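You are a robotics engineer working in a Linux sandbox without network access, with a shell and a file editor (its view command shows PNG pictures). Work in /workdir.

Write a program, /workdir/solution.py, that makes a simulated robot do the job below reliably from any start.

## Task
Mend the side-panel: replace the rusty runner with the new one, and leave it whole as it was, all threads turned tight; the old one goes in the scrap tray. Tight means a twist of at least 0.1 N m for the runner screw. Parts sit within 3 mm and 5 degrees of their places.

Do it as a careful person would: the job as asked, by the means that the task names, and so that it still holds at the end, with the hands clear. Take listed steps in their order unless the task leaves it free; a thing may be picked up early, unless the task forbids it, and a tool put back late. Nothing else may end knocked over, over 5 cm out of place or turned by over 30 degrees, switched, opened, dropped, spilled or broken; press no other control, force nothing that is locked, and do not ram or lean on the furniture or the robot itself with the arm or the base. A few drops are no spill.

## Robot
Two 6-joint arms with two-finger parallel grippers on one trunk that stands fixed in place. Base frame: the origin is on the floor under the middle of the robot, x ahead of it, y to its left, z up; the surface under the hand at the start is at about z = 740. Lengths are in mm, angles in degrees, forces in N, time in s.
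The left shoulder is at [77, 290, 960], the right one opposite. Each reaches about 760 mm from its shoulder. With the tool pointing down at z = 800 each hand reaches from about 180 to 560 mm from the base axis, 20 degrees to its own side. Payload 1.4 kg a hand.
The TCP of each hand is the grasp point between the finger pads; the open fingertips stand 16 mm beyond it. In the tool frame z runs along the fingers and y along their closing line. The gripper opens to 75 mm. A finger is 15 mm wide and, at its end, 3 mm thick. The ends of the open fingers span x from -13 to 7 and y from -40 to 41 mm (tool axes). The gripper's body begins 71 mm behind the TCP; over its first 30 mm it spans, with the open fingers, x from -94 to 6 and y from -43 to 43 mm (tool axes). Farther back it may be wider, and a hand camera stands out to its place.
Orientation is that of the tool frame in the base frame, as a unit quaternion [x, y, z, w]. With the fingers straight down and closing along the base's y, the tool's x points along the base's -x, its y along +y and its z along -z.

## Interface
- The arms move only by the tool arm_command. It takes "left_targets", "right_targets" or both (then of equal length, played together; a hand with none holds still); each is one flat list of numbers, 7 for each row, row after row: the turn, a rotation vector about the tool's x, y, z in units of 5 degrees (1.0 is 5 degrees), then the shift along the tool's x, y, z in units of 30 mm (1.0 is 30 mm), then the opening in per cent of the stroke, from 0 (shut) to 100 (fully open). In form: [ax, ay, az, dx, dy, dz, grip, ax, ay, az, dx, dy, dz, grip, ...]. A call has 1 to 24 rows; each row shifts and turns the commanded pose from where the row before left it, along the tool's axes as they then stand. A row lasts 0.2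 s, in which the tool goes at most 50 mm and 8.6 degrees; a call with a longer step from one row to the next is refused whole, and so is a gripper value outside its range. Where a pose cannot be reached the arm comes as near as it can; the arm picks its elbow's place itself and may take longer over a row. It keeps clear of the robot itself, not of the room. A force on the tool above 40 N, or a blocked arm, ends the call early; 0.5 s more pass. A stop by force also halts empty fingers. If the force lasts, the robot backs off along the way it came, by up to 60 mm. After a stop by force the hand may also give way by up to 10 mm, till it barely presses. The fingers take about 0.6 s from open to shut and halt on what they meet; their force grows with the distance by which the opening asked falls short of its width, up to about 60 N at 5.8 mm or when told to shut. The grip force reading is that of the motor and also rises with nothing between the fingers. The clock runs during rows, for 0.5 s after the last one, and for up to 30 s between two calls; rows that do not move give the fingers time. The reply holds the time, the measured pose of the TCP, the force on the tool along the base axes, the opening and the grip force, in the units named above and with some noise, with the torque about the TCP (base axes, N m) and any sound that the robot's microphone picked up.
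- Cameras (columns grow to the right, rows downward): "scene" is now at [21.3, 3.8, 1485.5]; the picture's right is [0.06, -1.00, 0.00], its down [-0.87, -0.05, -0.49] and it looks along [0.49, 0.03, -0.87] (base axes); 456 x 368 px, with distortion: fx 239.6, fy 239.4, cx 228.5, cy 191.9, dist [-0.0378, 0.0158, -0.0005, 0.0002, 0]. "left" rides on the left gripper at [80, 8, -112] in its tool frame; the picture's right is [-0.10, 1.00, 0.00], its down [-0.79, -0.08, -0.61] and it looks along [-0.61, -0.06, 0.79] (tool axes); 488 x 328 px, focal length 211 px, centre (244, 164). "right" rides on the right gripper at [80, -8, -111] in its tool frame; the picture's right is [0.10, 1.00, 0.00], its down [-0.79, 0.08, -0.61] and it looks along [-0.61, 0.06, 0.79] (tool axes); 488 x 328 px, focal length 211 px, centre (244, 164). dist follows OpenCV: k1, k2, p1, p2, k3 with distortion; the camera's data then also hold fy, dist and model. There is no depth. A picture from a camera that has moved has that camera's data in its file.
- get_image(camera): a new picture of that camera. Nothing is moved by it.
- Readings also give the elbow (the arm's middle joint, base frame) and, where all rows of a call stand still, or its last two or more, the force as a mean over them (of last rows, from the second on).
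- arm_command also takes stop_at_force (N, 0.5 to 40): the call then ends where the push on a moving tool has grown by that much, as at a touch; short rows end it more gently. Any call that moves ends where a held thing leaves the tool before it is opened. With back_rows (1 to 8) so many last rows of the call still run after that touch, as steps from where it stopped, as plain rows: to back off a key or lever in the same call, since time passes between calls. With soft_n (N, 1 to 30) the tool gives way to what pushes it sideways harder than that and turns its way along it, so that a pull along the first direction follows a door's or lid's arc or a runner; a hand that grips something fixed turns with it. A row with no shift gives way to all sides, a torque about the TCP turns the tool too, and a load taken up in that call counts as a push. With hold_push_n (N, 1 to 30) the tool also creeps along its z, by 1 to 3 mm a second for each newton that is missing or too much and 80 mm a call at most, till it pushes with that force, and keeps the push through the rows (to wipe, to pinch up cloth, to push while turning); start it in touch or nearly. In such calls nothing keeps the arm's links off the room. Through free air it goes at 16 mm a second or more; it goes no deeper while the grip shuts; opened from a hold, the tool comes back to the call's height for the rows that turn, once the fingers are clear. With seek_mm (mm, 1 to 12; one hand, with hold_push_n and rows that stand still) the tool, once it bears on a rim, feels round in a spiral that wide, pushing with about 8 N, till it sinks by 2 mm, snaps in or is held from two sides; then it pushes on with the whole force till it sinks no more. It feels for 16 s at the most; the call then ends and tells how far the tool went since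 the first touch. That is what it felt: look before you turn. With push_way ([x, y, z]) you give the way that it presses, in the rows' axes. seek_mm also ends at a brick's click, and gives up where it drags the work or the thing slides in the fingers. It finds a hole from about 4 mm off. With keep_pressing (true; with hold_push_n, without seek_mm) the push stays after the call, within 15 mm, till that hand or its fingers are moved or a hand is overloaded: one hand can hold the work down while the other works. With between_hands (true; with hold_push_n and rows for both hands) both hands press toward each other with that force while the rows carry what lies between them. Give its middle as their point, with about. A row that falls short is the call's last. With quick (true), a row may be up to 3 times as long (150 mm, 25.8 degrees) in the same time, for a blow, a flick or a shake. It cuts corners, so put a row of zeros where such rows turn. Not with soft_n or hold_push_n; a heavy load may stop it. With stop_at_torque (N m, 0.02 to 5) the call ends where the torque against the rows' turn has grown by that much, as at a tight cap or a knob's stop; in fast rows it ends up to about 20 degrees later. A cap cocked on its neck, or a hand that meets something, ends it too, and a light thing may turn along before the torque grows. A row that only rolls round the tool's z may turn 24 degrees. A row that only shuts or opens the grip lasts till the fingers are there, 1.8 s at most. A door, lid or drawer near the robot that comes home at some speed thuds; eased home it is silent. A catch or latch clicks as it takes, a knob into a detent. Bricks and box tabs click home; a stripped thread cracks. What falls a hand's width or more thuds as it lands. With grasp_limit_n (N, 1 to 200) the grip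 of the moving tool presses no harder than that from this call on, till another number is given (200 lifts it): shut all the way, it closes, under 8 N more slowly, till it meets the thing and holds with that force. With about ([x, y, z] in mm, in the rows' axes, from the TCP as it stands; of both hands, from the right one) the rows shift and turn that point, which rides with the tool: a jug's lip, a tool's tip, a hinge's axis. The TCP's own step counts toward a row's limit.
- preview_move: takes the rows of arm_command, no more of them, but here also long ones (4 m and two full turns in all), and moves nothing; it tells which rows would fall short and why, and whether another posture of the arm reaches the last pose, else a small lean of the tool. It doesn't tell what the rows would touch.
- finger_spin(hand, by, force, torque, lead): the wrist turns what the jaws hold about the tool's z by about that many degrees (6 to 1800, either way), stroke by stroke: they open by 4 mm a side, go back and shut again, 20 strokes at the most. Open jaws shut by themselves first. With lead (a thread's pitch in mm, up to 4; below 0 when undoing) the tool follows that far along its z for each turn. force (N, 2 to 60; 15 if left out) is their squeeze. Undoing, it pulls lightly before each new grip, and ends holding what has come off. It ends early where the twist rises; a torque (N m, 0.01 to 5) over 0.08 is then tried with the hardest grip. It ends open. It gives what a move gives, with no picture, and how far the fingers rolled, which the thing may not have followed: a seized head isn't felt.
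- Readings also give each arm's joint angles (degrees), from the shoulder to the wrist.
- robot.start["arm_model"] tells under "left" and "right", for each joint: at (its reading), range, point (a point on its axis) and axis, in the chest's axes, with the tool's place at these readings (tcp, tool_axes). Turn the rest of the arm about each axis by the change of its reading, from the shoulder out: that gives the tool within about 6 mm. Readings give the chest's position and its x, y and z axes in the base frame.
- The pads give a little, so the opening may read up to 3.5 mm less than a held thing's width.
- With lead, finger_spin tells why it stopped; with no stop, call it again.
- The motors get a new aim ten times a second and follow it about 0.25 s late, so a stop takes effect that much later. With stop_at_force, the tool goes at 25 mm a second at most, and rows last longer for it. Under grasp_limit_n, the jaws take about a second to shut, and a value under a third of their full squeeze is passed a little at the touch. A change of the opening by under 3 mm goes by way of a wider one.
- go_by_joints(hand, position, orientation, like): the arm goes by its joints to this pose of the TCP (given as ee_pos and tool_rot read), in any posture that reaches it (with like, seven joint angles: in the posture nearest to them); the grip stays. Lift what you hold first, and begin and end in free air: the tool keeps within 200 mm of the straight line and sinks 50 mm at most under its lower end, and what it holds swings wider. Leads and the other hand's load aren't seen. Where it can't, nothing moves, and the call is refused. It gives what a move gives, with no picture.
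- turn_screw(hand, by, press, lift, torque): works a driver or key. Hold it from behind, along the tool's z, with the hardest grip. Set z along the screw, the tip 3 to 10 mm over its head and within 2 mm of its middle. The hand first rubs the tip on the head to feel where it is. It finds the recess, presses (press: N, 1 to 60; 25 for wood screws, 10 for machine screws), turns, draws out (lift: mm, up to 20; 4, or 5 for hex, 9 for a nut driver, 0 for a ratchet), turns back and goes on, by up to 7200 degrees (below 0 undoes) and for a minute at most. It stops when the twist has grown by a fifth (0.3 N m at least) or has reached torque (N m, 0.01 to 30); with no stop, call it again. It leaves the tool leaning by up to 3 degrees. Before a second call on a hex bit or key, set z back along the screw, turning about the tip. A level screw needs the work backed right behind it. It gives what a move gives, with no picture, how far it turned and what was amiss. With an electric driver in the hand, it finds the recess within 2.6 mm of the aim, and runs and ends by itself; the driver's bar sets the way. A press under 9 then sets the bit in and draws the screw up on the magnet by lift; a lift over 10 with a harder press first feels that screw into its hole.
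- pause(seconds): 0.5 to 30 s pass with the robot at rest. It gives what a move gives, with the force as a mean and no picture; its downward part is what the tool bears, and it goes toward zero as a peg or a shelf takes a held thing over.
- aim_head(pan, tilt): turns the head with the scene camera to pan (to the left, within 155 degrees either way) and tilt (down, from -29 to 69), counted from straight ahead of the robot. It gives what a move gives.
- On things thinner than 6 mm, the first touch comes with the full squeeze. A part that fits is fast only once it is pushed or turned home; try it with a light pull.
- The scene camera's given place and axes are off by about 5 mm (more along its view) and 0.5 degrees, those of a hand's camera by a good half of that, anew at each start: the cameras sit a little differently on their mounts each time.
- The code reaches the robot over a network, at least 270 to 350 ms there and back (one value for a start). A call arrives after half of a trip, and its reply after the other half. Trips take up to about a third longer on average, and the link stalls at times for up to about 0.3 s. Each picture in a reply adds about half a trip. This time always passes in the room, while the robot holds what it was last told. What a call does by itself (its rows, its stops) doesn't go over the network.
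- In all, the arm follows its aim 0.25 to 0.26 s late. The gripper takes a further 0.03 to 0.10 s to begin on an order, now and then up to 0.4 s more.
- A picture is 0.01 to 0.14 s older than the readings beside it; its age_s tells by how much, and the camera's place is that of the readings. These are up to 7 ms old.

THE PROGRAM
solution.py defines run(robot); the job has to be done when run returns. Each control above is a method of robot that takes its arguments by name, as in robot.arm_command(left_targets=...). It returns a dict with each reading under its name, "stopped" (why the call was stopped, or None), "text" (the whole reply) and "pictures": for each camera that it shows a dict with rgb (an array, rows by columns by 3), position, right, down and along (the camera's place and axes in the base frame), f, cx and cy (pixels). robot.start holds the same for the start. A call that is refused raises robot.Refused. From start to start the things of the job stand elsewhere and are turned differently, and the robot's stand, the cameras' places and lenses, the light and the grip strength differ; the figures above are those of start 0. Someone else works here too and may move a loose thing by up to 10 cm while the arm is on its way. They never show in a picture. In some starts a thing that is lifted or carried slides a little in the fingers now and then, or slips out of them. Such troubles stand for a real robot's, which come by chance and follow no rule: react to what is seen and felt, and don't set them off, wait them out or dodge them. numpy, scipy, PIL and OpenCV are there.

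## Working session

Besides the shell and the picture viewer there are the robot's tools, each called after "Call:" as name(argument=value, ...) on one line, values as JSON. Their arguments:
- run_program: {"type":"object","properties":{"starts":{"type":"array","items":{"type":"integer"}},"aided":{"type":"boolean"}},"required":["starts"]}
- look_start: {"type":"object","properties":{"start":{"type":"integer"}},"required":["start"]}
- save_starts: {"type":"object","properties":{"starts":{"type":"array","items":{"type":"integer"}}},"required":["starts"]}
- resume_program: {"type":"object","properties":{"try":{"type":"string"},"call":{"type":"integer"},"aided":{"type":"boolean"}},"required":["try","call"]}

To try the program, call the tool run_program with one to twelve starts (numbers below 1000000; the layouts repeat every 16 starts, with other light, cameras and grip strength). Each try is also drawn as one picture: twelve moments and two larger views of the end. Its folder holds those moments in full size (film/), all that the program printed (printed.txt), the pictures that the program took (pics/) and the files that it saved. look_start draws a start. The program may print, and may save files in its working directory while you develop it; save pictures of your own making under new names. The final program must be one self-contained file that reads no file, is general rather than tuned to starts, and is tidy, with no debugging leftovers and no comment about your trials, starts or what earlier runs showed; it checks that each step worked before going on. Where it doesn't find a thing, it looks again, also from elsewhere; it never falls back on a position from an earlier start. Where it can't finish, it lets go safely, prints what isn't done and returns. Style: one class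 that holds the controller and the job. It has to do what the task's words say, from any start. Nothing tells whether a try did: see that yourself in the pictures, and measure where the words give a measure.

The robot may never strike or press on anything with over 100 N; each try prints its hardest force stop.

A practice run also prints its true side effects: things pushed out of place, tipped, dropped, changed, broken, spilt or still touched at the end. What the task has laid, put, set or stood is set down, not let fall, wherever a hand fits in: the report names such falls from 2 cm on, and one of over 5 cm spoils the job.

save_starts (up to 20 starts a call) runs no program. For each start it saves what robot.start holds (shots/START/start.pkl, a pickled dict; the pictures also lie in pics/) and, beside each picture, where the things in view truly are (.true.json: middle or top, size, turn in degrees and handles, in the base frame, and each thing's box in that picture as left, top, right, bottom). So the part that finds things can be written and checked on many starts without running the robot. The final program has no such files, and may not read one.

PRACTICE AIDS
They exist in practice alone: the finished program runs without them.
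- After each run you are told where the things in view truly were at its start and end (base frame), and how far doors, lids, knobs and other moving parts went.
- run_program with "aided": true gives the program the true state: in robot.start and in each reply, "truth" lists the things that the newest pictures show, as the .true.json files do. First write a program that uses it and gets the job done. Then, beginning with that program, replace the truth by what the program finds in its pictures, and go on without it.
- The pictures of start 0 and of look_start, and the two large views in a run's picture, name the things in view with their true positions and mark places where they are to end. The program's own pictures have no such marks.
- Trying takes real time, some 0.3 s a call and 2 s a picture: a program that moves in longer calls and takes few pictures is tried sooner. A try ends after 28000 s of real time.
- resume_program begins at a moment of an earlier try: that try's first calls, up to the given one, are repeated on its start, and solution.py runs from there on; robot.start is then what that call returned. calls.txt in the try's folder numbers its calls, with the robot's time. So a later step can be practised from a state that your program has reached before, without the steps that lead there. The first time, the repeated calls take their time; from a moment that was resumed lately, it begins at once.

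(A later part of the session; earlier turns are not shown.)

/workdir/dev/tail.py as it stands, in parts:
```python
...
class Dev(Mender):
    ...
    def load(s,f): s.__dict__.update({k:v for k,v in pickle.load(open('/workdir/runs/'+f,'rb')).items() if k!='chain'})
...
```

```bash
cd /workdir; grep -vE "   lag|settled|stroke|   back" runs/024_start74/out.txt | cut -c1-210 | head -230
```

```text
#0 t=0 mount left 56
#0 t=0 mount right 59
#0 t=0 === STAGE find the panel
#3 t=2 scrap tray 0.71141607 [-19.74 337.16   0.     0.     0.   112.  ]
#16 t=37 KEEP
#16 t=37 === STAGE undo
#16 t=37 turning left 14 100
#47 t=131 KEEP
#47 t=131 === STAGE move
#47 t=131 move left 14
#62 t=159 pinch [ 0.71 -0.07  0.86] 9.4 [-0.6 -1.   1.9] [([-25, 10, 31], 41, 0)] [ 0.03  1.9   1.23 -0.92  0.14  0.09]
#63 t=161 pulled 7 [0.06 0.27 7.46] 9.4 [ 2.1 -1.3 -1.7] [([-25, 10, 37], 41, 1)]
#65 t=167 DROP [ -2.43 225.39  35.85  -0.51 165.98   0.13]
#66 t=168 peck 0 [0.61 0.08 7.51] [-0.26  0.   -5.79] 9.4 [-0.2 -0.5  1.5] [([0, 225, 20], 66, 0)]
#68 t=171 let go [([0, 225, 20], 66, 0)] ([-3, -251, 6], -4, 0)
#68 t=171 KEEP
#68 t=171 === STAGE move
#68 t=171 move left 14
#83 t=199 pinch [ 0.7   0.41 -0.07] 9.4 [1.2 0.8 2.8] [([1, 225, 20], 67, 0)] [-0.1   1.82  1.33 -1.   -0.09 -0.15]
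#84 t=202 pulled 7 [-0.3   0.1   4.96] 9.4 [ 0.9  0.2 -1.3] [([0, 225, 22], 67, 0)]
#86 t=207 DROP [-33.85  10.38  76.43  35.79 164.03  -2.95]
#87 t=208 PRINT Looking for a screw: the left hand lost what it carried.
#93 t=219 screw? [-31.27   7.66  66.49] 0.64 [-17.26  24.7   32.87] 0.2672383760782569 [([-18, 26, 33], -63, 74)]
#93 t=219 rescue plan [28, 36, 64, 64, 61, 61, 54, 22, 22, 24]
#93 t=219 rescue left False [(175, 36), (-165, 36)]
#101 t=260 gripped 14.8 [-0.51  4.49 12.88] [-0.2 -0.1  1. ] [([-17, 25, 34], -59, 77)]
#115 t=286 screw? [  7.36 223.81  38.23] 0.59 [ 13.35 222.85  23.57] 0.26723837607825696 [([13, 224, 24], -41, 74)]
#115 t=286 rescue plan [1]
#115 t=286 rescue left True [(-90, -34), (-180, 41)]
#123 t=311 gripped 9.4 [ 0.58 -1.35 12.72] [ 0.  -0.8  3.1] [([13, 224, 24], -40, 74)]
#130 t=327 peck 0 [-0.01 -0.42  9.08] [ 4.13 -0.09 -1.06] 9.4 [-0.8  1.   4.2] [([6, 225, 28], -162, 5)]
#133 t=334 peck 1 [0.6  0.49 8.14] [-1.34  0.68 -6.3 ] 9.4 [-1.9  0.1  3.1] [([1, 225, 22], -162, 4)]
#135 t=336 let go [([0, 225, 20], -163, 0)] ([-3, -251, 6], -4, 0)
#141 t=347 screw? [ -5.96 224.62  41.34] 0.63 [  1.04 224.62  18.5 ] 1.0 [([0, 225, 20], -163, 0)]
#141 t=347 move left 14
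#156 t=383 pinch [0.52 0.51 1.22] 9.4 [ 0.6 -0.5  1.2] [([0, 225, 20], -163, 0)] [-0.06  1.74  0.8  -0.84  0.03 -0.04]
#157 t=385 pulled 7 [-0.51 -1.03  4.7 ] 9.4 [-0.1  0.2  0. ] [([-1, 225, 22], -163, 0)]
#159 t=391 peck 0 [-0.49  0.38  7.63] [-0.24  0.03 -4.28] 9.4 [ 0.1 -0.5  4.5] [([-25, 10, 31], 172, 0)]
#161 t=394 let go [([-25, 10, 31], 172, 0)] ([-3, -251, 6], -4, 0)
#161 t=394 KEEP
#161 t=394 === STAGE move
#161 t=394 move left 14
#176 t=422 pinch [ 0.27 -0.22 -0.07] 9.4 [ 1.4 -0.7  4.1] [([-25, 10, 31], 172, 0)] [-0.13  1.86  1.25 -0.91 -0.28 -0.22]
#177 t=424 pulled 7 [-0.47  0.12  2.81] 9.4 [-1.9  1.  -0.5] [([-25, 10, 33], 171, 0)]
#178 t=426 pulled 12.0 [ 0.37 -0.21 11.74] 9.4 [ 0.5 -0.6 -1.9] [([-24, 10, 41], 171, 0)]
#179 t=429 DROP [ -1.65 224.88  59.34  -0.31 165.84   0.14]
#180 t=431 PRINT Looking for a screw: the left hand lost what it carried.
#186 t=441 screw? [ -0.97 224.88  46.06] 0.78 [ -3.97 218.88  27.5 ] 1.0 [([-4, 219, 28], -164, 0)]
#186 t=441 rescue plan [0]
#186 t=441 rescue left True [(180, 11), (-180, 11)]
#195 t=470 gripped 9.4 [-0.09 -0.25  9.72] [-0.6 -0.8  1.6] [([-4, 218, 28], -164, 0)]
#202 t=483 peck 0 [0.63 0.   8.85] [-0.2   0.29 -5.19] 9.4 [-2.6  0.7  3.2] [([0, 225, 21], -163, 0)]
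#204 t=486 let go [([0, 225, 20], -163, 0)] ([-3, -251, 6], -4, 0)
#210 t=496 screw? [ -6.36 226.04  35.81] 0.62 [  0.64 225.04  18.5 ] 1.0 [([0, 225, 20], -163, 0)]
#210 t=496 KEEP
#210 t=496 === STAGE move
#210 t=496 move left 14
#226 t=534 pinch [0.92 0.01 0.67] 9.4 [-0.1 -0.2  3.4] [([0, 225, 19], -163, 1)] [-0.06  1.91  0.67 -0.23 -0.27  0.  ]
#227 t=537 pulled 7 [-0.07  0.3   4.44] 9.4 [ 0.5 -0.2 -0.9] [([0, 225, 21], -164, 1)]
#228 t=540 DROP [-29.35  14.68  82.62  35.7  162.92  -4.93]
#229 t=541 PRINT Looking for a screw: the left hand lost what it carried.
#235 t=552 screw? [-27.55  13.24  70.17] 0.35 [-10.51  25.27  32.87] 0.2672383760782569 []
#241 t=569 screw? [-20  70   0] 0.66 [-14.01  46.96  32.87] 0.26723837607825696 [([-14, 47, 33], 176, 73)]
#241 t=569 rescue plan [28, 28, 28, 28, 59, 65, 66, 67, 61, 28, 28, 31]
#241 t=569 rescue left False [(-85, -14), (105, -14)]
#251 t=615 gripped 11.7 [ 6.61  5.47 13.22] [0.5 1.3 2.7] [([-9, 48, 33], 173, 75)]
#252 t=617 MOVED oak side-panel [540.0, 80.0, 766.0] [539.0, 80.0, 770.0]
#253 t=622 MOVED oak side-panel [539.0, 80.0, 770.0] [514.0, 331.0, 777.0]
#253 t=622 MOVED scrap tray [519.0, 415.0, 754.0] [575.0, 532.0, 754.0]
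#254 t=625 MOVED oak side-panel [514.0, 331.0, 777.0] [518.0, 330.0, 776.0]
#255 t=625 look l 22/196 w2 False [-2.6 -3.2 -0.2]
#256 t=630 MOVED oak side-panel [518.0, 330.0, 776.0] [521.0, 330.0, 776.0]
#262 t=641 look l 112/670 w2 False [-2.7  2.8  9.3]
#264 t=646 look l 95/337 w2 False [-1.5  2.  -1.4]
#266 t=653 look l 26/283 w2 False [ 4.2 -2.4 -1.5]
#266 t=653 screw? [ 10.92 219.32  68.28] 0.51 [ 75.92 175.32   7.2 ] 1.0 []
#268 t=664 look l 29/303 w2 False [-24.8  25.1 -12.5]
#270 t=669 look l 94/916 w2 False [-2.  -6.4  1.5]
#272 t=675 look l 20/211 w2 False [-15.1 -43.2 -12.6]
#272 t=675 screw? [ 75.92 175.32   7.2 ] 0.3 [ 72.91 200.28   3.27] 0.26723837607825696 []
#274 t=686 look l 104/742 w2 False [-3.4  2.5 13.3]
#276 t=692 look l 30/220 w2 False [-0.5  5.6  5.5]
#278 t=698 look l 56/467 w2 False [-1.3 -2.6  8.2]
#278 t=698 screw? [-20 205   0] 0.36 [-61.01 182.96   3.27] 0.26723837607825696 []
#280 t=709 look l 121/778 w2 False [-0.4  3.4  2.2]
#282 t=714 look l 30/451 w2 False [  1.1 -32.8   6.8]
#284 t=721 look l 72/572 w2 False [-4.7 -6.1 16.4]
#284 t=721 screw? [-61.01 182.96   3.27] 0.22 [-69.97 175.98   3.27] 0.2672383760782569 []
#286 t=731 look l 6/113 w2 False [-7.6  4.5 -6.4]
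#288 t=736 look l 64/874 w2 False [-13.2 -13.9   7.1]
#290 t=744 look l 0/1 w0 False [-0.4 -0.2 -0.7]
#290 t=744 screw? [100 205   0] 0.35 [ 40.99 148.04  46.27] 0.26723837607825696 []
#292 t=751 look l 63/650 w2 False [ -4.6 -28.8  10.1]
#294 t=757 look l 108/694 w2 False [-2.2  1.8 -0.3]
#296 t=764 look l 27/274 w2 False [-19.   23.  -19.4]
#296 t=764 screw? [ 40.99 148.04  46.27] 0.39 [ 63.   188.     3.27] 0.26723837607825696 []
#298 t=774 look l 23/281 w2 False [ 19.5 -15.1  -5.7]
#300 t=780 look l 177/775 w2 False [-0.6  3.4 -4.8]
#302 t=786 look l 15/135 w2 False [  6.7 -21.6  16.8]
#302 t=786 screw? [-20 340   0] 0.42 [ -9.03 357.97   8.27] 0.26723837607825696 []
#302 t=786 rescue plan [7]
#302 t=786 rescue left True [(-145, 36), (-80, -34)]
#305 t=801 look l 9/80 w2 False [ -0.2 -17.9  -3.6]
#307 t=806 look l 10/73 w2 False [-23.6  -5.1 -30.6]
#311 t=819 MOVED oak side-panel [520.0, 332.0, 776.0] [523.0, 335.0, 776.0]
#311 t=819 MOVED scrap tray [574.0, 537.0, 754.0] [573.0, 541.0, 754.0]
#312 t=820 gripped 0.0 [27.04 10.2  25.27] [-5.8 -3.3 10.1] []
#316 t=825 look l 21/325 w2 False [ 11.6 -32.2  13.4]
#318 t=830 look l 63/954 w2 False [ 26.2 -11.6  29.8]
#320 t=837 look l 5/56 w2 False [-4.7 -8.7 -7.4]
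#320 t=837 screw? [ -3.28 362.08   6.4 ] 0.41 [ 12.69 329.11   8.27] 0.26723837607825696 []
#322 t=846 look l 23/367 w2 False [ 11.2 -22.2  26.3]
#324 t=851 look l 96/784 w2 False [-4.4  2.5 -7. ]
#326 t=858 look l 7/84 w2 False [-3.4 -5.7 -7. ]
#326 t=858 screw? [ 12.69 329.11   8.27] 0.31 [ 15.65 352.08   8.27] 0.26723837607825696 []
#328 t=868 look l 22/315 w2 False [ 1.9  4.5 16.9]
#330 t=873 look l 186/780 w2 False [-1.8  3.9  1.3]
#332 t=880 look l 8/134 w2 False [  7.7 -26.2 -10.8]
#332 t=880 screw? [-20 340   0] 0.41 [  4.98 362.96   8.27] 0.26723837607825696 []
#334 t=889 look l 13/235 w2 False [-0.5 -9.3 -7.3]
#336 t=895 look l 63/968 w2 False [ 26.  -15.   34.5]
#338 t=901 look l 4/50 w2 False [-8.4 -4.3 -3.1]
#338 t=901 screw? [  4.98 362.96   8.27] 0.34 [ 14.93 330.96   8.27] 0.26723837607825696 []
#340 t=911 look l 0/1 w0 False [0. 0. 0.]
#342 t=914 look l 94/673 w2 False [ -1.6 -35.2  -9.3]
#344 t=922 look l 0/1 w0 False [0. 0. 0.]
#344 t=922 screw? [100 340   0] 0.25 [140.03 386.97   3.27] 0.26723837607825696 []
#346 t=929 look l 47/459 w2 False [ 24.6 -28.1  11.7]
#350 t=940 look l 10/130 w2 False [11.3 -4.7 -0.4]
#350 t=940 screw? [-140  340    0] 0.29 [-85.01 288.96   8.27] 0.26723837607825696 []
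#352 t=950 look l 103/741 w2 False [-3.7  4.4 14.7]
#354 t=956 look l 54/666 w2 False [ 27.2 -23.2  55.8]
#356 t=962 look l 33/517 w2 False [  0.2 -26.8   7. ]
#356 t=962 screw? [-20 205   0] 0.4 [ 36.98 148.04  46.27] 0.26723837607825696 [([30, 158, 47], 101, 7)]
#358 t=972 look l 46/754 w2 False [  1.1 -21.2   7.6]
#360 t=978 look l 86/556 w2 False [-5.1 -1.7 -9.4]
#362 t=985 look l 30/319 w2 False [-3.6  7.2  3.7]
#362 t=985 screw? [ 36.98 148.04  46.27] 0.62 [ 63.99 192.99   3.27] 0.26723837607825696 []
#363 t=995 MOVED oak side-panel [525.0, 335.0, 776.0] [558.0, 348.0, 774.0]
#363 t=995 MOVED scrap tray [573.0, 542.0, 754.0] [572.0, 553.0, 754.0]
#364 t=995 look l 13/217 w2 False [-23.1   5.9 -22.2]
#366 t=1000 look l 98/866 w2 False [-1.3 14.4 -8.4]
#368 t=1008 look l 0/1 w0 False [-0.4  0.2  0. ]
#368 t=1008 screw? [100 205   0] 0.47 [151.95 265.     3.27] 0.26723837607825696 []
#368 t=1008 screw? [151.95 265.     3.27] 0.0 [ 76.91 190.     3.27] 0.26723837607825696 [([88, 187, 43], 118, 6)]
#370 t=1015 look l 160/590 w2 False [ 1.5 -1.8  0. ]
#372 t=1021 look l 48/145 w2 False [ 0.2 -0.1 -0.3]
#374 t=1028 look l 79/440 w2 False [-0.3 -2.9 -0.7]
#374 t=1028 screw? [-140  205    0] 0.26 [-67.  280.   12.2] 1.0 []
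#376 t=1039 look l 216/1001 w2 False [-0.1  2.2 -0.3]
#378 t=1045 look l 84/466 w2 False [-0.2  1.2  1.9]
#380 t=1051 look l 136/756 w2 False [-2.8 -1.8  8.4]
#380 t=1051 screw? [-20  70   0] 0.15 [-88.  103.    7.2] 1.0 []
#382 t=1062 look l 35/117 w2 False [-1.7 -0.9  0.2]
#382 t=1062 screw? [100  70   0] 0.1 [95.99  7.96  3.27] 0.26723837607825696 []
#384 t=1069 look l 103/323 w2 False [ 1.8  1.8 -2.3]
#386 t=1074 look l 123/467 w2 False [-0.3  0.4  1.1]
#388 t=1082 look l 99/528 w2 False [-3.3 -2.9  3. ]
#388 t=1082 screw? [-140   70    0] 0.24 [-213.97  132.97    3.27] 0.26723837607825696 []
#390 t=1092 look l 91/623 w2 False [-3.2  3.2  9. ]
#392 t=1098 look l 74/368 w2 False [-0.1  6.8  3.3]
#394 t=1105 look l 127/943 w2 False [ 0.3  2.5 -0.4]
#394 t=1105 screw? [-20 -65   0] 0.15 [ -88.01 -139.96    3.27] 0.26723837607825696 []
#394 t=1105 screw? [100 -65   0] 0.0 [  24.95 -140.     31.57] 0.26723837607825696 []
#396 t=1116 look l 98/528 w2 False [-4.8  3.4  6.3]
#398 t=1122 look l 59/458 w2 False [ -3.1 -10.6  13.5]
#400 t=1129 look l 124/348 w2 False [ 0.9 -0.3 -0.4]
#400 t=1129 screw? [-140  -65    0] 0.16 [-215.   -26.     7.2] 1.0 []
#403 t=1146 look r 226/1159 w2 False [ 1.6 -5.2  1.1]
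#405 t=1151 look r 91/512 w2 False [-1.6  2.2 14.1]
#407 t=1158 look r 39/175 w2 False [ 3.2 -7.6  9.7]
#407 t=1158 screw? [ -20 -200    0] 0.57 [  43.95 -254.      3.27] 0.26723837607825696 []
#409 t=1169 look r 75/325 w2 False [ 6.8 -0.1  4.4]
#411 t=1174 look r 26/61 w0.7 True [ 0.  -1.   3.5]
#413 t=1180 look r 139/496 w2 False [0.  2.2 1.4]
#413 t=1180 screw? [  43.95 -254.      3.27] 0.46 [ 106.96 -253.96    3.27] 0.2672383760782569 []
#413 t=1180 screw? [ 100 -200    0] 0.0 [  24.95 -275.      3.27] 0.26723837607825696 []
#417 t=1193 look r 88/395 w2 False [ 12.5 -14.1 -13.3]
#419 t=1200 screw? [-140 -200    0] 0.51 [ -92.  -264.     7.2] 1.0 []
#421 t=1208 look r 181/720 w2 False [ 1.   3.3 -0.1]
#423 t=1214 look r 136/470 w2 False [-0.7  0.   0.3]
#425 t=1220 screw? [ -92.  -264.     7.2] 0.51 [ -88.  -226.     7.2] 1.0 []
#425 t=1220 PRINT Could not move: a fallen screw was not found.
#425 t=1220 WITHDRAW None
#430 t=1236 look l 138/908 w2 False [-3.   9.9 13.2]
#432 t=1242 look l 69/453 w2 False [1.1 5.3 1.4]
#434 t=1249 look l 215/874 w2 False [-0.7 -0.7  0.6]
#434 t=1249 screw? [-25.   10.   28.6] 0.13 [-88.01 -42.96   3.27] 0.26723837607825696 []
#436 t=1259 look l 219/894 w2 False [-0.8 -0.9 -1.3]
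#438 t=1265 look l 85/467 w2 False [-0.9  1.1  2.5]
#440 t=1272 look l 139/792 w2 False [-2.  -1.8  8.8]
#440 t=1272 screw? [-20  70   0] 0.15 [ 52.  109.   50.2] 1.0 []
#442 t=1282 look l 89/633 w2 False [-0.8  3.   1.9]
#444 t=1287 look l 72/369 w2 False [-0.   7.1  3.4]
#446 t=1294 look l 128/945 w2 False [ 0.2  2.9 -1.2]
#446 t=1294 screw? [-20 -65   0] 0.16 [ -88.01 -112.04    3.27] 0.26723837607825696 []
#448 t=1305 look l 97/265 w2 False [ 0.9 -0.6 -1.5]
#450 t=1311 look l 125/471 w2 False [0.1 0.  0.5]
#452 t=1318 look l 97/521 w2 False [-2.6 -1.8  2. ]
#452 t=1318 screw? [-140   70    0] 0.2 [-208.01   -3.96    3.27] 0.26723837607825696 []
#454 t=1328 look l 104/582 w2 False [-3.4 -0.4  8. ]
#456 t=1333 look l 58/454 w2 False [ -3.7 -10.1  13.1]
#458 t=1340 look l 126/345 w2 False [0.9 0.  0. ]
#458 t=1340 screw? [-140  -65    0] 0.18 [-92.01 -77.04   3.27] 0.26723837607825696 []
#460 t=1350 look l 32/125 w2 False [-1.9  0.6 -0.7]
#460 t=1350 screw? [100  70   0] 0.1 [98.99 29.96  3.27] 0.26723837607825696 []
#460 t=1350 screw? [100 -65   0] 0.0 [  24.95 -140.     31.57] 0.26723837607825696 []
#461 t=1357 MOVED oak side-panel [558.0, 348.0, 774.0] [526.0, 385.0, 771.0]
#461 t=1357 MOVED scrap tray [572.0, 554.0, 754.0] [573.0, 590.0, 754.0]
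#462 t=1357 look l 107/722 w2 False [-4.9  5.1  3. ]
#464 t=1362 look l 26/347 w2 False [15.8  6.1  8.5]
#466 t=1369 look l 82/433 w2 False [ 0.2 -1.8 -0.7]
#466 t=1369 screw? [-20 205   0] 0.33 [ 30.99 261.04   3.27] 0.26723837607825696 []
#468 t=1379 look l 23/431 w2 False [-13.1   7.8   6.2]
#470 t=1384 look l 109/573 w2 False [-3.5  1.  -0.2]
#472 t=1391 look l 19/290 w2 False [-2.1 -9.3  8.7]
#472 t=1391 screw? [ 30.99 261.04   3.27] 0.42 [ 48.99 216.04  27.5 ] 1.0 [([37, 210, 40], 105, 5)]
#475 t=1405 look r 207/1130 w2 False [-0.2 -2.6 -0. ]
#477 t=1410 look r 88/515 w2 False [-3.2  2.3 12.8]
#479 t=1417 look r 44/365 w2 False [ 0.6 34.  27.8]
#479 t=1417 screw? [ -20 -200    0] 0.57 [ -57.95 -247.      3.27] 0.26723837607825696 []
#481 t=1428 look r 173/809 w2 False [-1.6 -1.4  0.3]
#483 t=1433 look r 128/498 w2 False [-2.2  0.2  2. ]
#485 t=1440 look r 28/65 w0.7 True [-1.   1.  -2.4]
#485 t=1440 screw? [ -57.95 -247.      3.27] 0.56 [ -57.91 -247.      3.27] 0.26723837607825696 []
#485 t=1440 rescue plan [89]
#485 t=1440 rescue right False [(-95, 36), (-150, 36)]
#488 t=1472 look r 70/320 w2 False [ 5.  11.6 -3.3]
#490 t=1477 look r 68/512 w2 False [-19.2  49.3  30.2]
#493 t=1486 gripped 0.0 [ 2.18 -4.97 12.21] [0.6 0.  0.7] []
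```

```bash
cd /workdir; python3 - <<'E'
import pickle
L=pickle.load(open('runs/024_start74/log.pkl','rb'))
for n in (101,102,103,123,124,195,196,251,252,253): r=L[n][1]; print(n,r['left_ee_pos'],r['left_ft_force'],r['left_wrist_torque'],r['left_finger_gap'])
L=pickle.load(open('runs/024_start72/log.pkl','rb'))
import re
for l in open('runs/024_start72/out.txt'):
    if 'gripped' in l:
        n=int(l.split()[0][1:])
        print([(L[k][1]['left_ee_pos'][2],L[k][1]['left_ft_force'][2]) for k in (n,n+1)])
E
grep -vE "   lag|settled|stroke|   back|KEEP" runs/024_start72/out.txt | cut -c1-190 | sed -n '6,140p'
```

```text
101 [516.4, 97.5, 799.9] [-0.2, -0.1, 1.0] [0.01, 0.03, 0.02] 14.8
102 [513.4, 99.5, 824.5] [0.7, 0.5, -1.2] [-0.03, -0.02, 0.0] 14.8
103 [544.0, 303.6, 841.1] [2.6, -0.4, -0.5] [0.03, -0.03, 0.03] 14.8
123 [546.9, 322.9, 776.0] [0.0, -0.8, 3.1] [0.0, 0.04, 0.02] 9.4
124 [543.7, 321.1, 799.3] [3.0, 0.4, -0.7] [0.02, -0.01, 0.0] 9.4
195 [537.4, 301.8, 788.8] [-0.6, -0.8, 1.6] [0.05, 0.0, 0.0] 9.4
196 [533.4, 302.2, 811.7] [-1.3, -0.1, -1.2] [-0.01, 0.0, 0.03] 9.4
251 [529.4, 126.2, 791.9] [0.5, 1.3, 2.7] [0.05, 0.29, -0.95] 11.7
252 [528.0, 128.5, 799.3] [3.3, -2.0, -8.8] [-0.23, 0.04, -0.47] 11.0
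253 [548.8, 283.8, 807.3] [-5.2, -0.3, -6.4] [-0.12, -0.18, 0.17] 6.8
[(785.7, 0.3), (812.9, -1.3)]
[(785.3, 1.2), (812.4, -1.1)]
[(792.1, 4.3), (812.9, -0.5)]
[(786.4, 1.6), (813.8, 0.0)]
[(781.3, 1.9), (806.8, -0.2)]
[(770.0, 1.4), (799.8, -1.8)]
#17 t=40 turning right 14 100
#46 t=126 === STAGE move
#46 t=126 move left 14
#62 t=158 pinch [0.01 0.25 0.26] 9.4 [-1.7 -0.3  1.5] [([-25, -85, 31], -88, 0)] [-0.14  1.55  0.78 -0.49 -0.05 -0.17]
#63 t=161 pulled 7 [-0.19  0.09  0.98] 9.4 [-2.   0.4 -0.7] [([-25, -85, 31], -88, 0)]
#64 t=162 pulled 12.0 [-1.23  0.85  5.82] 9.4 [-1.4  0.9 -0.4] [([-26, -84, 37], -88, 1)]
#65 t=166 DROP [-36.72 225.74  67.86   9.5  165.63  -1.32]
#66 t=167 PRINT Looking for a screw: the left hand lost what it carried.
#72 t=177 screw? [-36.   225.88  54.77] 0.82 [-37.   215.88  27.5 ] 1.0 [([-36, 217, 28], -50, 0)]
#72 t=177 rescue plan [0]
#72 t=177 rescue left True [(180, -14), (173, -14)]
#80 t=203 gripped 9.4 [ 1.93 -0.81  9.47] [-0.5 -0.5  0.3] [([-36, 217, 28], -50, 1)]
#87 t=216 peck 0 [-0.39 -0.01  8.82] [ 0.05  0.3  -4.02] 9.4 [-0.5 -0.1  4.8] [([-35, 225, 22], -56, 1)]
#89 t=218 let go [([-35, 225, 20], -56, 0)] ([-137, -67, 6], 87, 0)
#95 t=228 screw? [-39.88 222.36  41.43] 0.65 [-34.88 224.36  18.5 ] 1.0 [([-35, 225, 20], -56, 0)]
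#95 t=228 === STAGE move
#95 t=228 move left 14
#111 t=267 pinch [ 0.6   0.04 -0.11] 9.4 [ 0.4 -0.2  2.4] [([-35, 225, 19], -57, 0)] [-0.06  2.34  0.52 -0.39 -0.12 -0.06]
#112 t=269 pulled 7 [ 0.74 -0.22 10.12] 9.4 [ 1.  -0.5 -0.9] [([-34, 225, 29], -57, 1)]
#113 t=273 DROP [-27.1  -83.08  79.38  63.56 153.95  -7.72]
#114 t=275 PRINT Looking for a screw: the left hand lost what it carried.
#120 t=285 screw? [-25.49 -84.49  67.38] 0.79 [-24.49 -85.49  30.3 ] 1.0 [([-25, -85, 31], -95, 0)]
#120 t=285 === STAGE move
#120 t=285 move left 17
#135 t=321 pinch [-0.24  0.47 -0.48] 9.4 [ 0.  -0.1  2. ] [([-25, -85, 31], -95, 0)] [ 0.06  1.29  1.16 -0.95  0.17  0.04]
#136 t=324 pulled 7 [0.13 0.18 1.16] 9.4 [-0.5 -1.8 -0.4] [([-26, -84, 32], -95, 0)]
#137 t=325 pulled 12.0 [-1.09  1.12  5.76] 9.4 [-0.3 -0.1 -1.6] [([-27, -83, 37], -95, 1)]
#138 t=329 DROP [-37.95 225.43  60.33   9.38 162.73  -1.53]
#139 t=330 PRINT Looking for a screw: the left hand lost what it carried.
#145 t=341 screw? [-36.13 225.23  47.68] 0.8 [-34.13 220.23  27.5 ] 1.0 [([-34, 221, 28], -57, 0)]
#145 t=341 rescue plan [0]
#145 t=341 rescue left True [(180, -14), (173, -14)]
#153 t=366 gripped 9.4 [0.88 0.16 9.  ] [-0.5 -0.2  1.2] [([-35, 220, 27], -57, 0)]
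#160 t=379 peck 0 [0.68 0.33 9.23] [ 0.12  0.35 -3.8 ] 9.4 [-0.2 -1.7  4.3] [([-35, 225, 23], -64, 0)]
#162 t=381 let go [([-35, 225, 20], -63, 0)] ([-137, -67, 6], 87, 0)
#168 t=392 screw? [-40.   223.27  41.9 ] 0.65 [-35.   225.27  18.5 ] 1.0 [([-35, 225, 20], -63, 0)]
#168 t=392 === STAGE move
#168 t=392 move left 14
#183 t=428 pinch [ 0.15  0.4  -0.41] 9.4 [ 0.3 -0.4  1.2] [([-35, 225, 19], -63, 0)] [-0.06  1.87  1.33 -1.   -0.03 -0.01]
#184 t=431 pulled 7 [ 1.05 -0.23  8.83] 9.4 [-0.1  0.5 -1. ] [([-35, 225, 28], -63, 0)]
#186 t=437 DROP [-41.44 -91.59  84.98  63.77 154.51  -5.68]
#187 t=438 PRINT Looking for a screw: the left hand lost what it carried.
#193 t=448 screw? [-39.78 -92.56  73.17] 0.83 [-33.78 -78.56  36.8 ] 1.0 [([-34, -79, 36], -101, 0)]
#193 t=448 rescue plan [0]
#193 t=448 rescue left True [(180, 11), (173, 11)]
#203 t=478 gripped 9.4 [-0.07 -0.19  8.34] [ 0.1 -2.   4.3] [([-34, -80, 37], -104, 3)]
#210 t=492 peck 0 [0.38 0.34 9.21] [-0.35  0.68 -4.3 ] 9.4 [-1.2  0.   6.1] [([-35, 225, 23], -111, 3)]
#212 t=495 let go [([-35, 225, 20], -110, 0)] ([-137, -67, 6], 87, 0)
#218 t=505 screw? [-40.58 224.21  40.64] 0.67 [-34.58 224.21  18.5 ] 1.0 [([-35, 225, 20], -110, 0)]
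#218 t=505 move left 17
#233 t=541 pinch [ 0.59 -0.98 -0.61] 9.4 [ 0.1 -0.6  4.3] [([-35, 224, 20], -111, 5)] [-0.11  1.89  1.44 -0.88 -0.23 -0.27]
#234 t=544 pulled 7 [ 1.96 -0.44  9.88] 9.2 [-0.1  0.5 -1.6] [([-34, 224, 29], -111, 5)]
#237 t=552 peck 0 [0.1  0.25 8.61] [ 0.13  1.17 -3.59] 9.4 [0.4 0.  3.5] [([-25, -85, 31], -149, 0)]
#239 t=556 let go [([-25, -85, 31], -149, 0)] ([-137, -67, 6], 87, 0)
#239 t=556 === STAGE move
#239 t=556 move left 14
#254 t=584 pinch [ 0.13  0.05 -0.36] 9.4 [ 0.6 -0.5  3.2] [([-25, -85, 31], -149, 0)] [-0.07  1.79  0.66 -0.49  0.   -0.16]
#255 t=587 pulled 7 [-0.09 -0.11  1.  ] 9.4 [-1.   0.4 -1.5] [([-25, -85, 32], -150, 0)]
#256 t=588 pulled 10.8 [-0.09 -0.    7.35] 9.4 [-1.3  1.2 -0.8] [([-25, -85, 38], -150, 0)]
#257 t=592 DROP [-37.98 219.63  73.79  10.15 165.82   0.17]
#258 t=593 PRINT Looking for a screw: the left hand lost what it carried.
#264 t=604 screw? [-36.59 219.81  61.21] 0.83 [-37.59 216.81  27.5 ] 1.0 [([-38, 217, 28], -111, 0)]
#264 t=604 rescue plan [0]
#264 t=604 rescue left True [(180, -14), (173, -14)]
#272 t=629 gripped 9.4 [1.43 0.04 9.28] [-0.1 -0.1  1.6] [([-37, 217, 28], -110, 0)]
#281 t=646 peck 0 [-0.83 -0.37  7.94] [ 0.44  0.32 -4.75] 9.4 [-0.3  0.5  4.2] [([-34, 225, 22], -117, 0)]
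#283 t=649 let go [([-35, 225, 20], -118, 0)] ([-137, -67, 6], 87, 0)
#289 t=659 screw? [-39.07 222.27  40.47] 0.66 [-34.07 225.27  18.5 ] 1.0 [([-35, 225, 20], -118, 0)]
#289 t=659 === STAGE move
#289 t=659 move left 14
#304 t=695 pinch [0.66 0.3  0.27] 9.4 [-0.5 -0.4  1.3] [([-35, 225, 19], -117, 0)] [-0.11  2.02  1.46 -1.02 -0.15 -0.14]
#305 t=697 pulled 7 [ 2.89 -0.03 10.48] 9.4 [ 0.  -0.1 -1. ] [([-33, 225, 29], -117, 0)]
#306 t=700 DROP [  1.86  -1.21  84.7   50.55 158.71  -6.94]
#307 t=701 PRINT Looking for a screw: the left hand lost what it carried.
#313 t=712 screw? [ 3.38 -2.32 72.7 ] 0.48 [18.42 49.66 31.57] 0.26723837607825696 [([19, 50, 33], -139, 73)]
#319 t=728 screw? [18.42 49.66 31.57] 0.51 [19.44 50.62 31.57] 0.26723837607825696 [([19, 50, 33], -139, 73)]
#319 t=728 rescue plan [30, 26, 26, 29, 30, 39, 41, 39, 29, 29, 29, 30]
#319 t=728 rescue left False [(-170, 36), (90, 36)]
#327 t=766 gripped 14.7 [ 0.51 -3.63 13.96] [-1.  -0.2  1.9] [([20, 50, 34], -140, 74)]
#341 t=795 screw? [-47.7  225.2   44.06] 0.68 [-45.74 226.19  23.57] 0.26723837607825696 [([-47, 226, 24], 123, 75)]
#341 t=795 rescue plan [2]
#341 t=795 rescue left True [(-155, 41), (-112, -34)]
#349 t=820 gripped 9.4 [ 2.61  0.93 11.96] [-0.9 -0.4  1.4] [([-45, 225, 25], 120, 75)]
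#356 t=835 peck 0 [0.72 0.07 9.36] [-0.22 -0.68 -4.33] 9.4 [0.8 0.  4.4] [([-35, 225, 23], 172, 2)]
#358 t=838 let go [([-35, 225, 20], 172, 0)] ([-137, -67, 6], 87, 0)
#364 t=850 screw? [-35.3  224.26  43.99] 0.63 [-34.3  225.26  18.5 ] 1.0 [([-35, 225, 20], 172, 0)]
#364 t=850 move left 14
#380 t=888 pinch [-0.8   0.39 -0.39] 9.7 [-0.2 -0.2  0.8] [([-35, 225, 19], 172, 0)] [-0.04  1.84  1.34 -0.96 -0.23 -0.17]
#381 t=891 pulled 7 [ 2.28  0.18 10.05] 9.7 [ 1.9 -0.2 -1.5] [([-34, 225, 29], 172, 0)]
#383 t=897 peck 0 [-0.25 -0.04  8.25] [-0.59  0.46 -3.58] 9.7 [ 1.4 -1.3  7.2] [([-25, -85, 31], 134, 0)]
#385 t=899 let go [([-25, -85, 31], 134, 0)] ([-137, -67, 6], 87, 0)
#385 t=899 WITHDRAW None
#388 t=906 PRINT real s 1140
```

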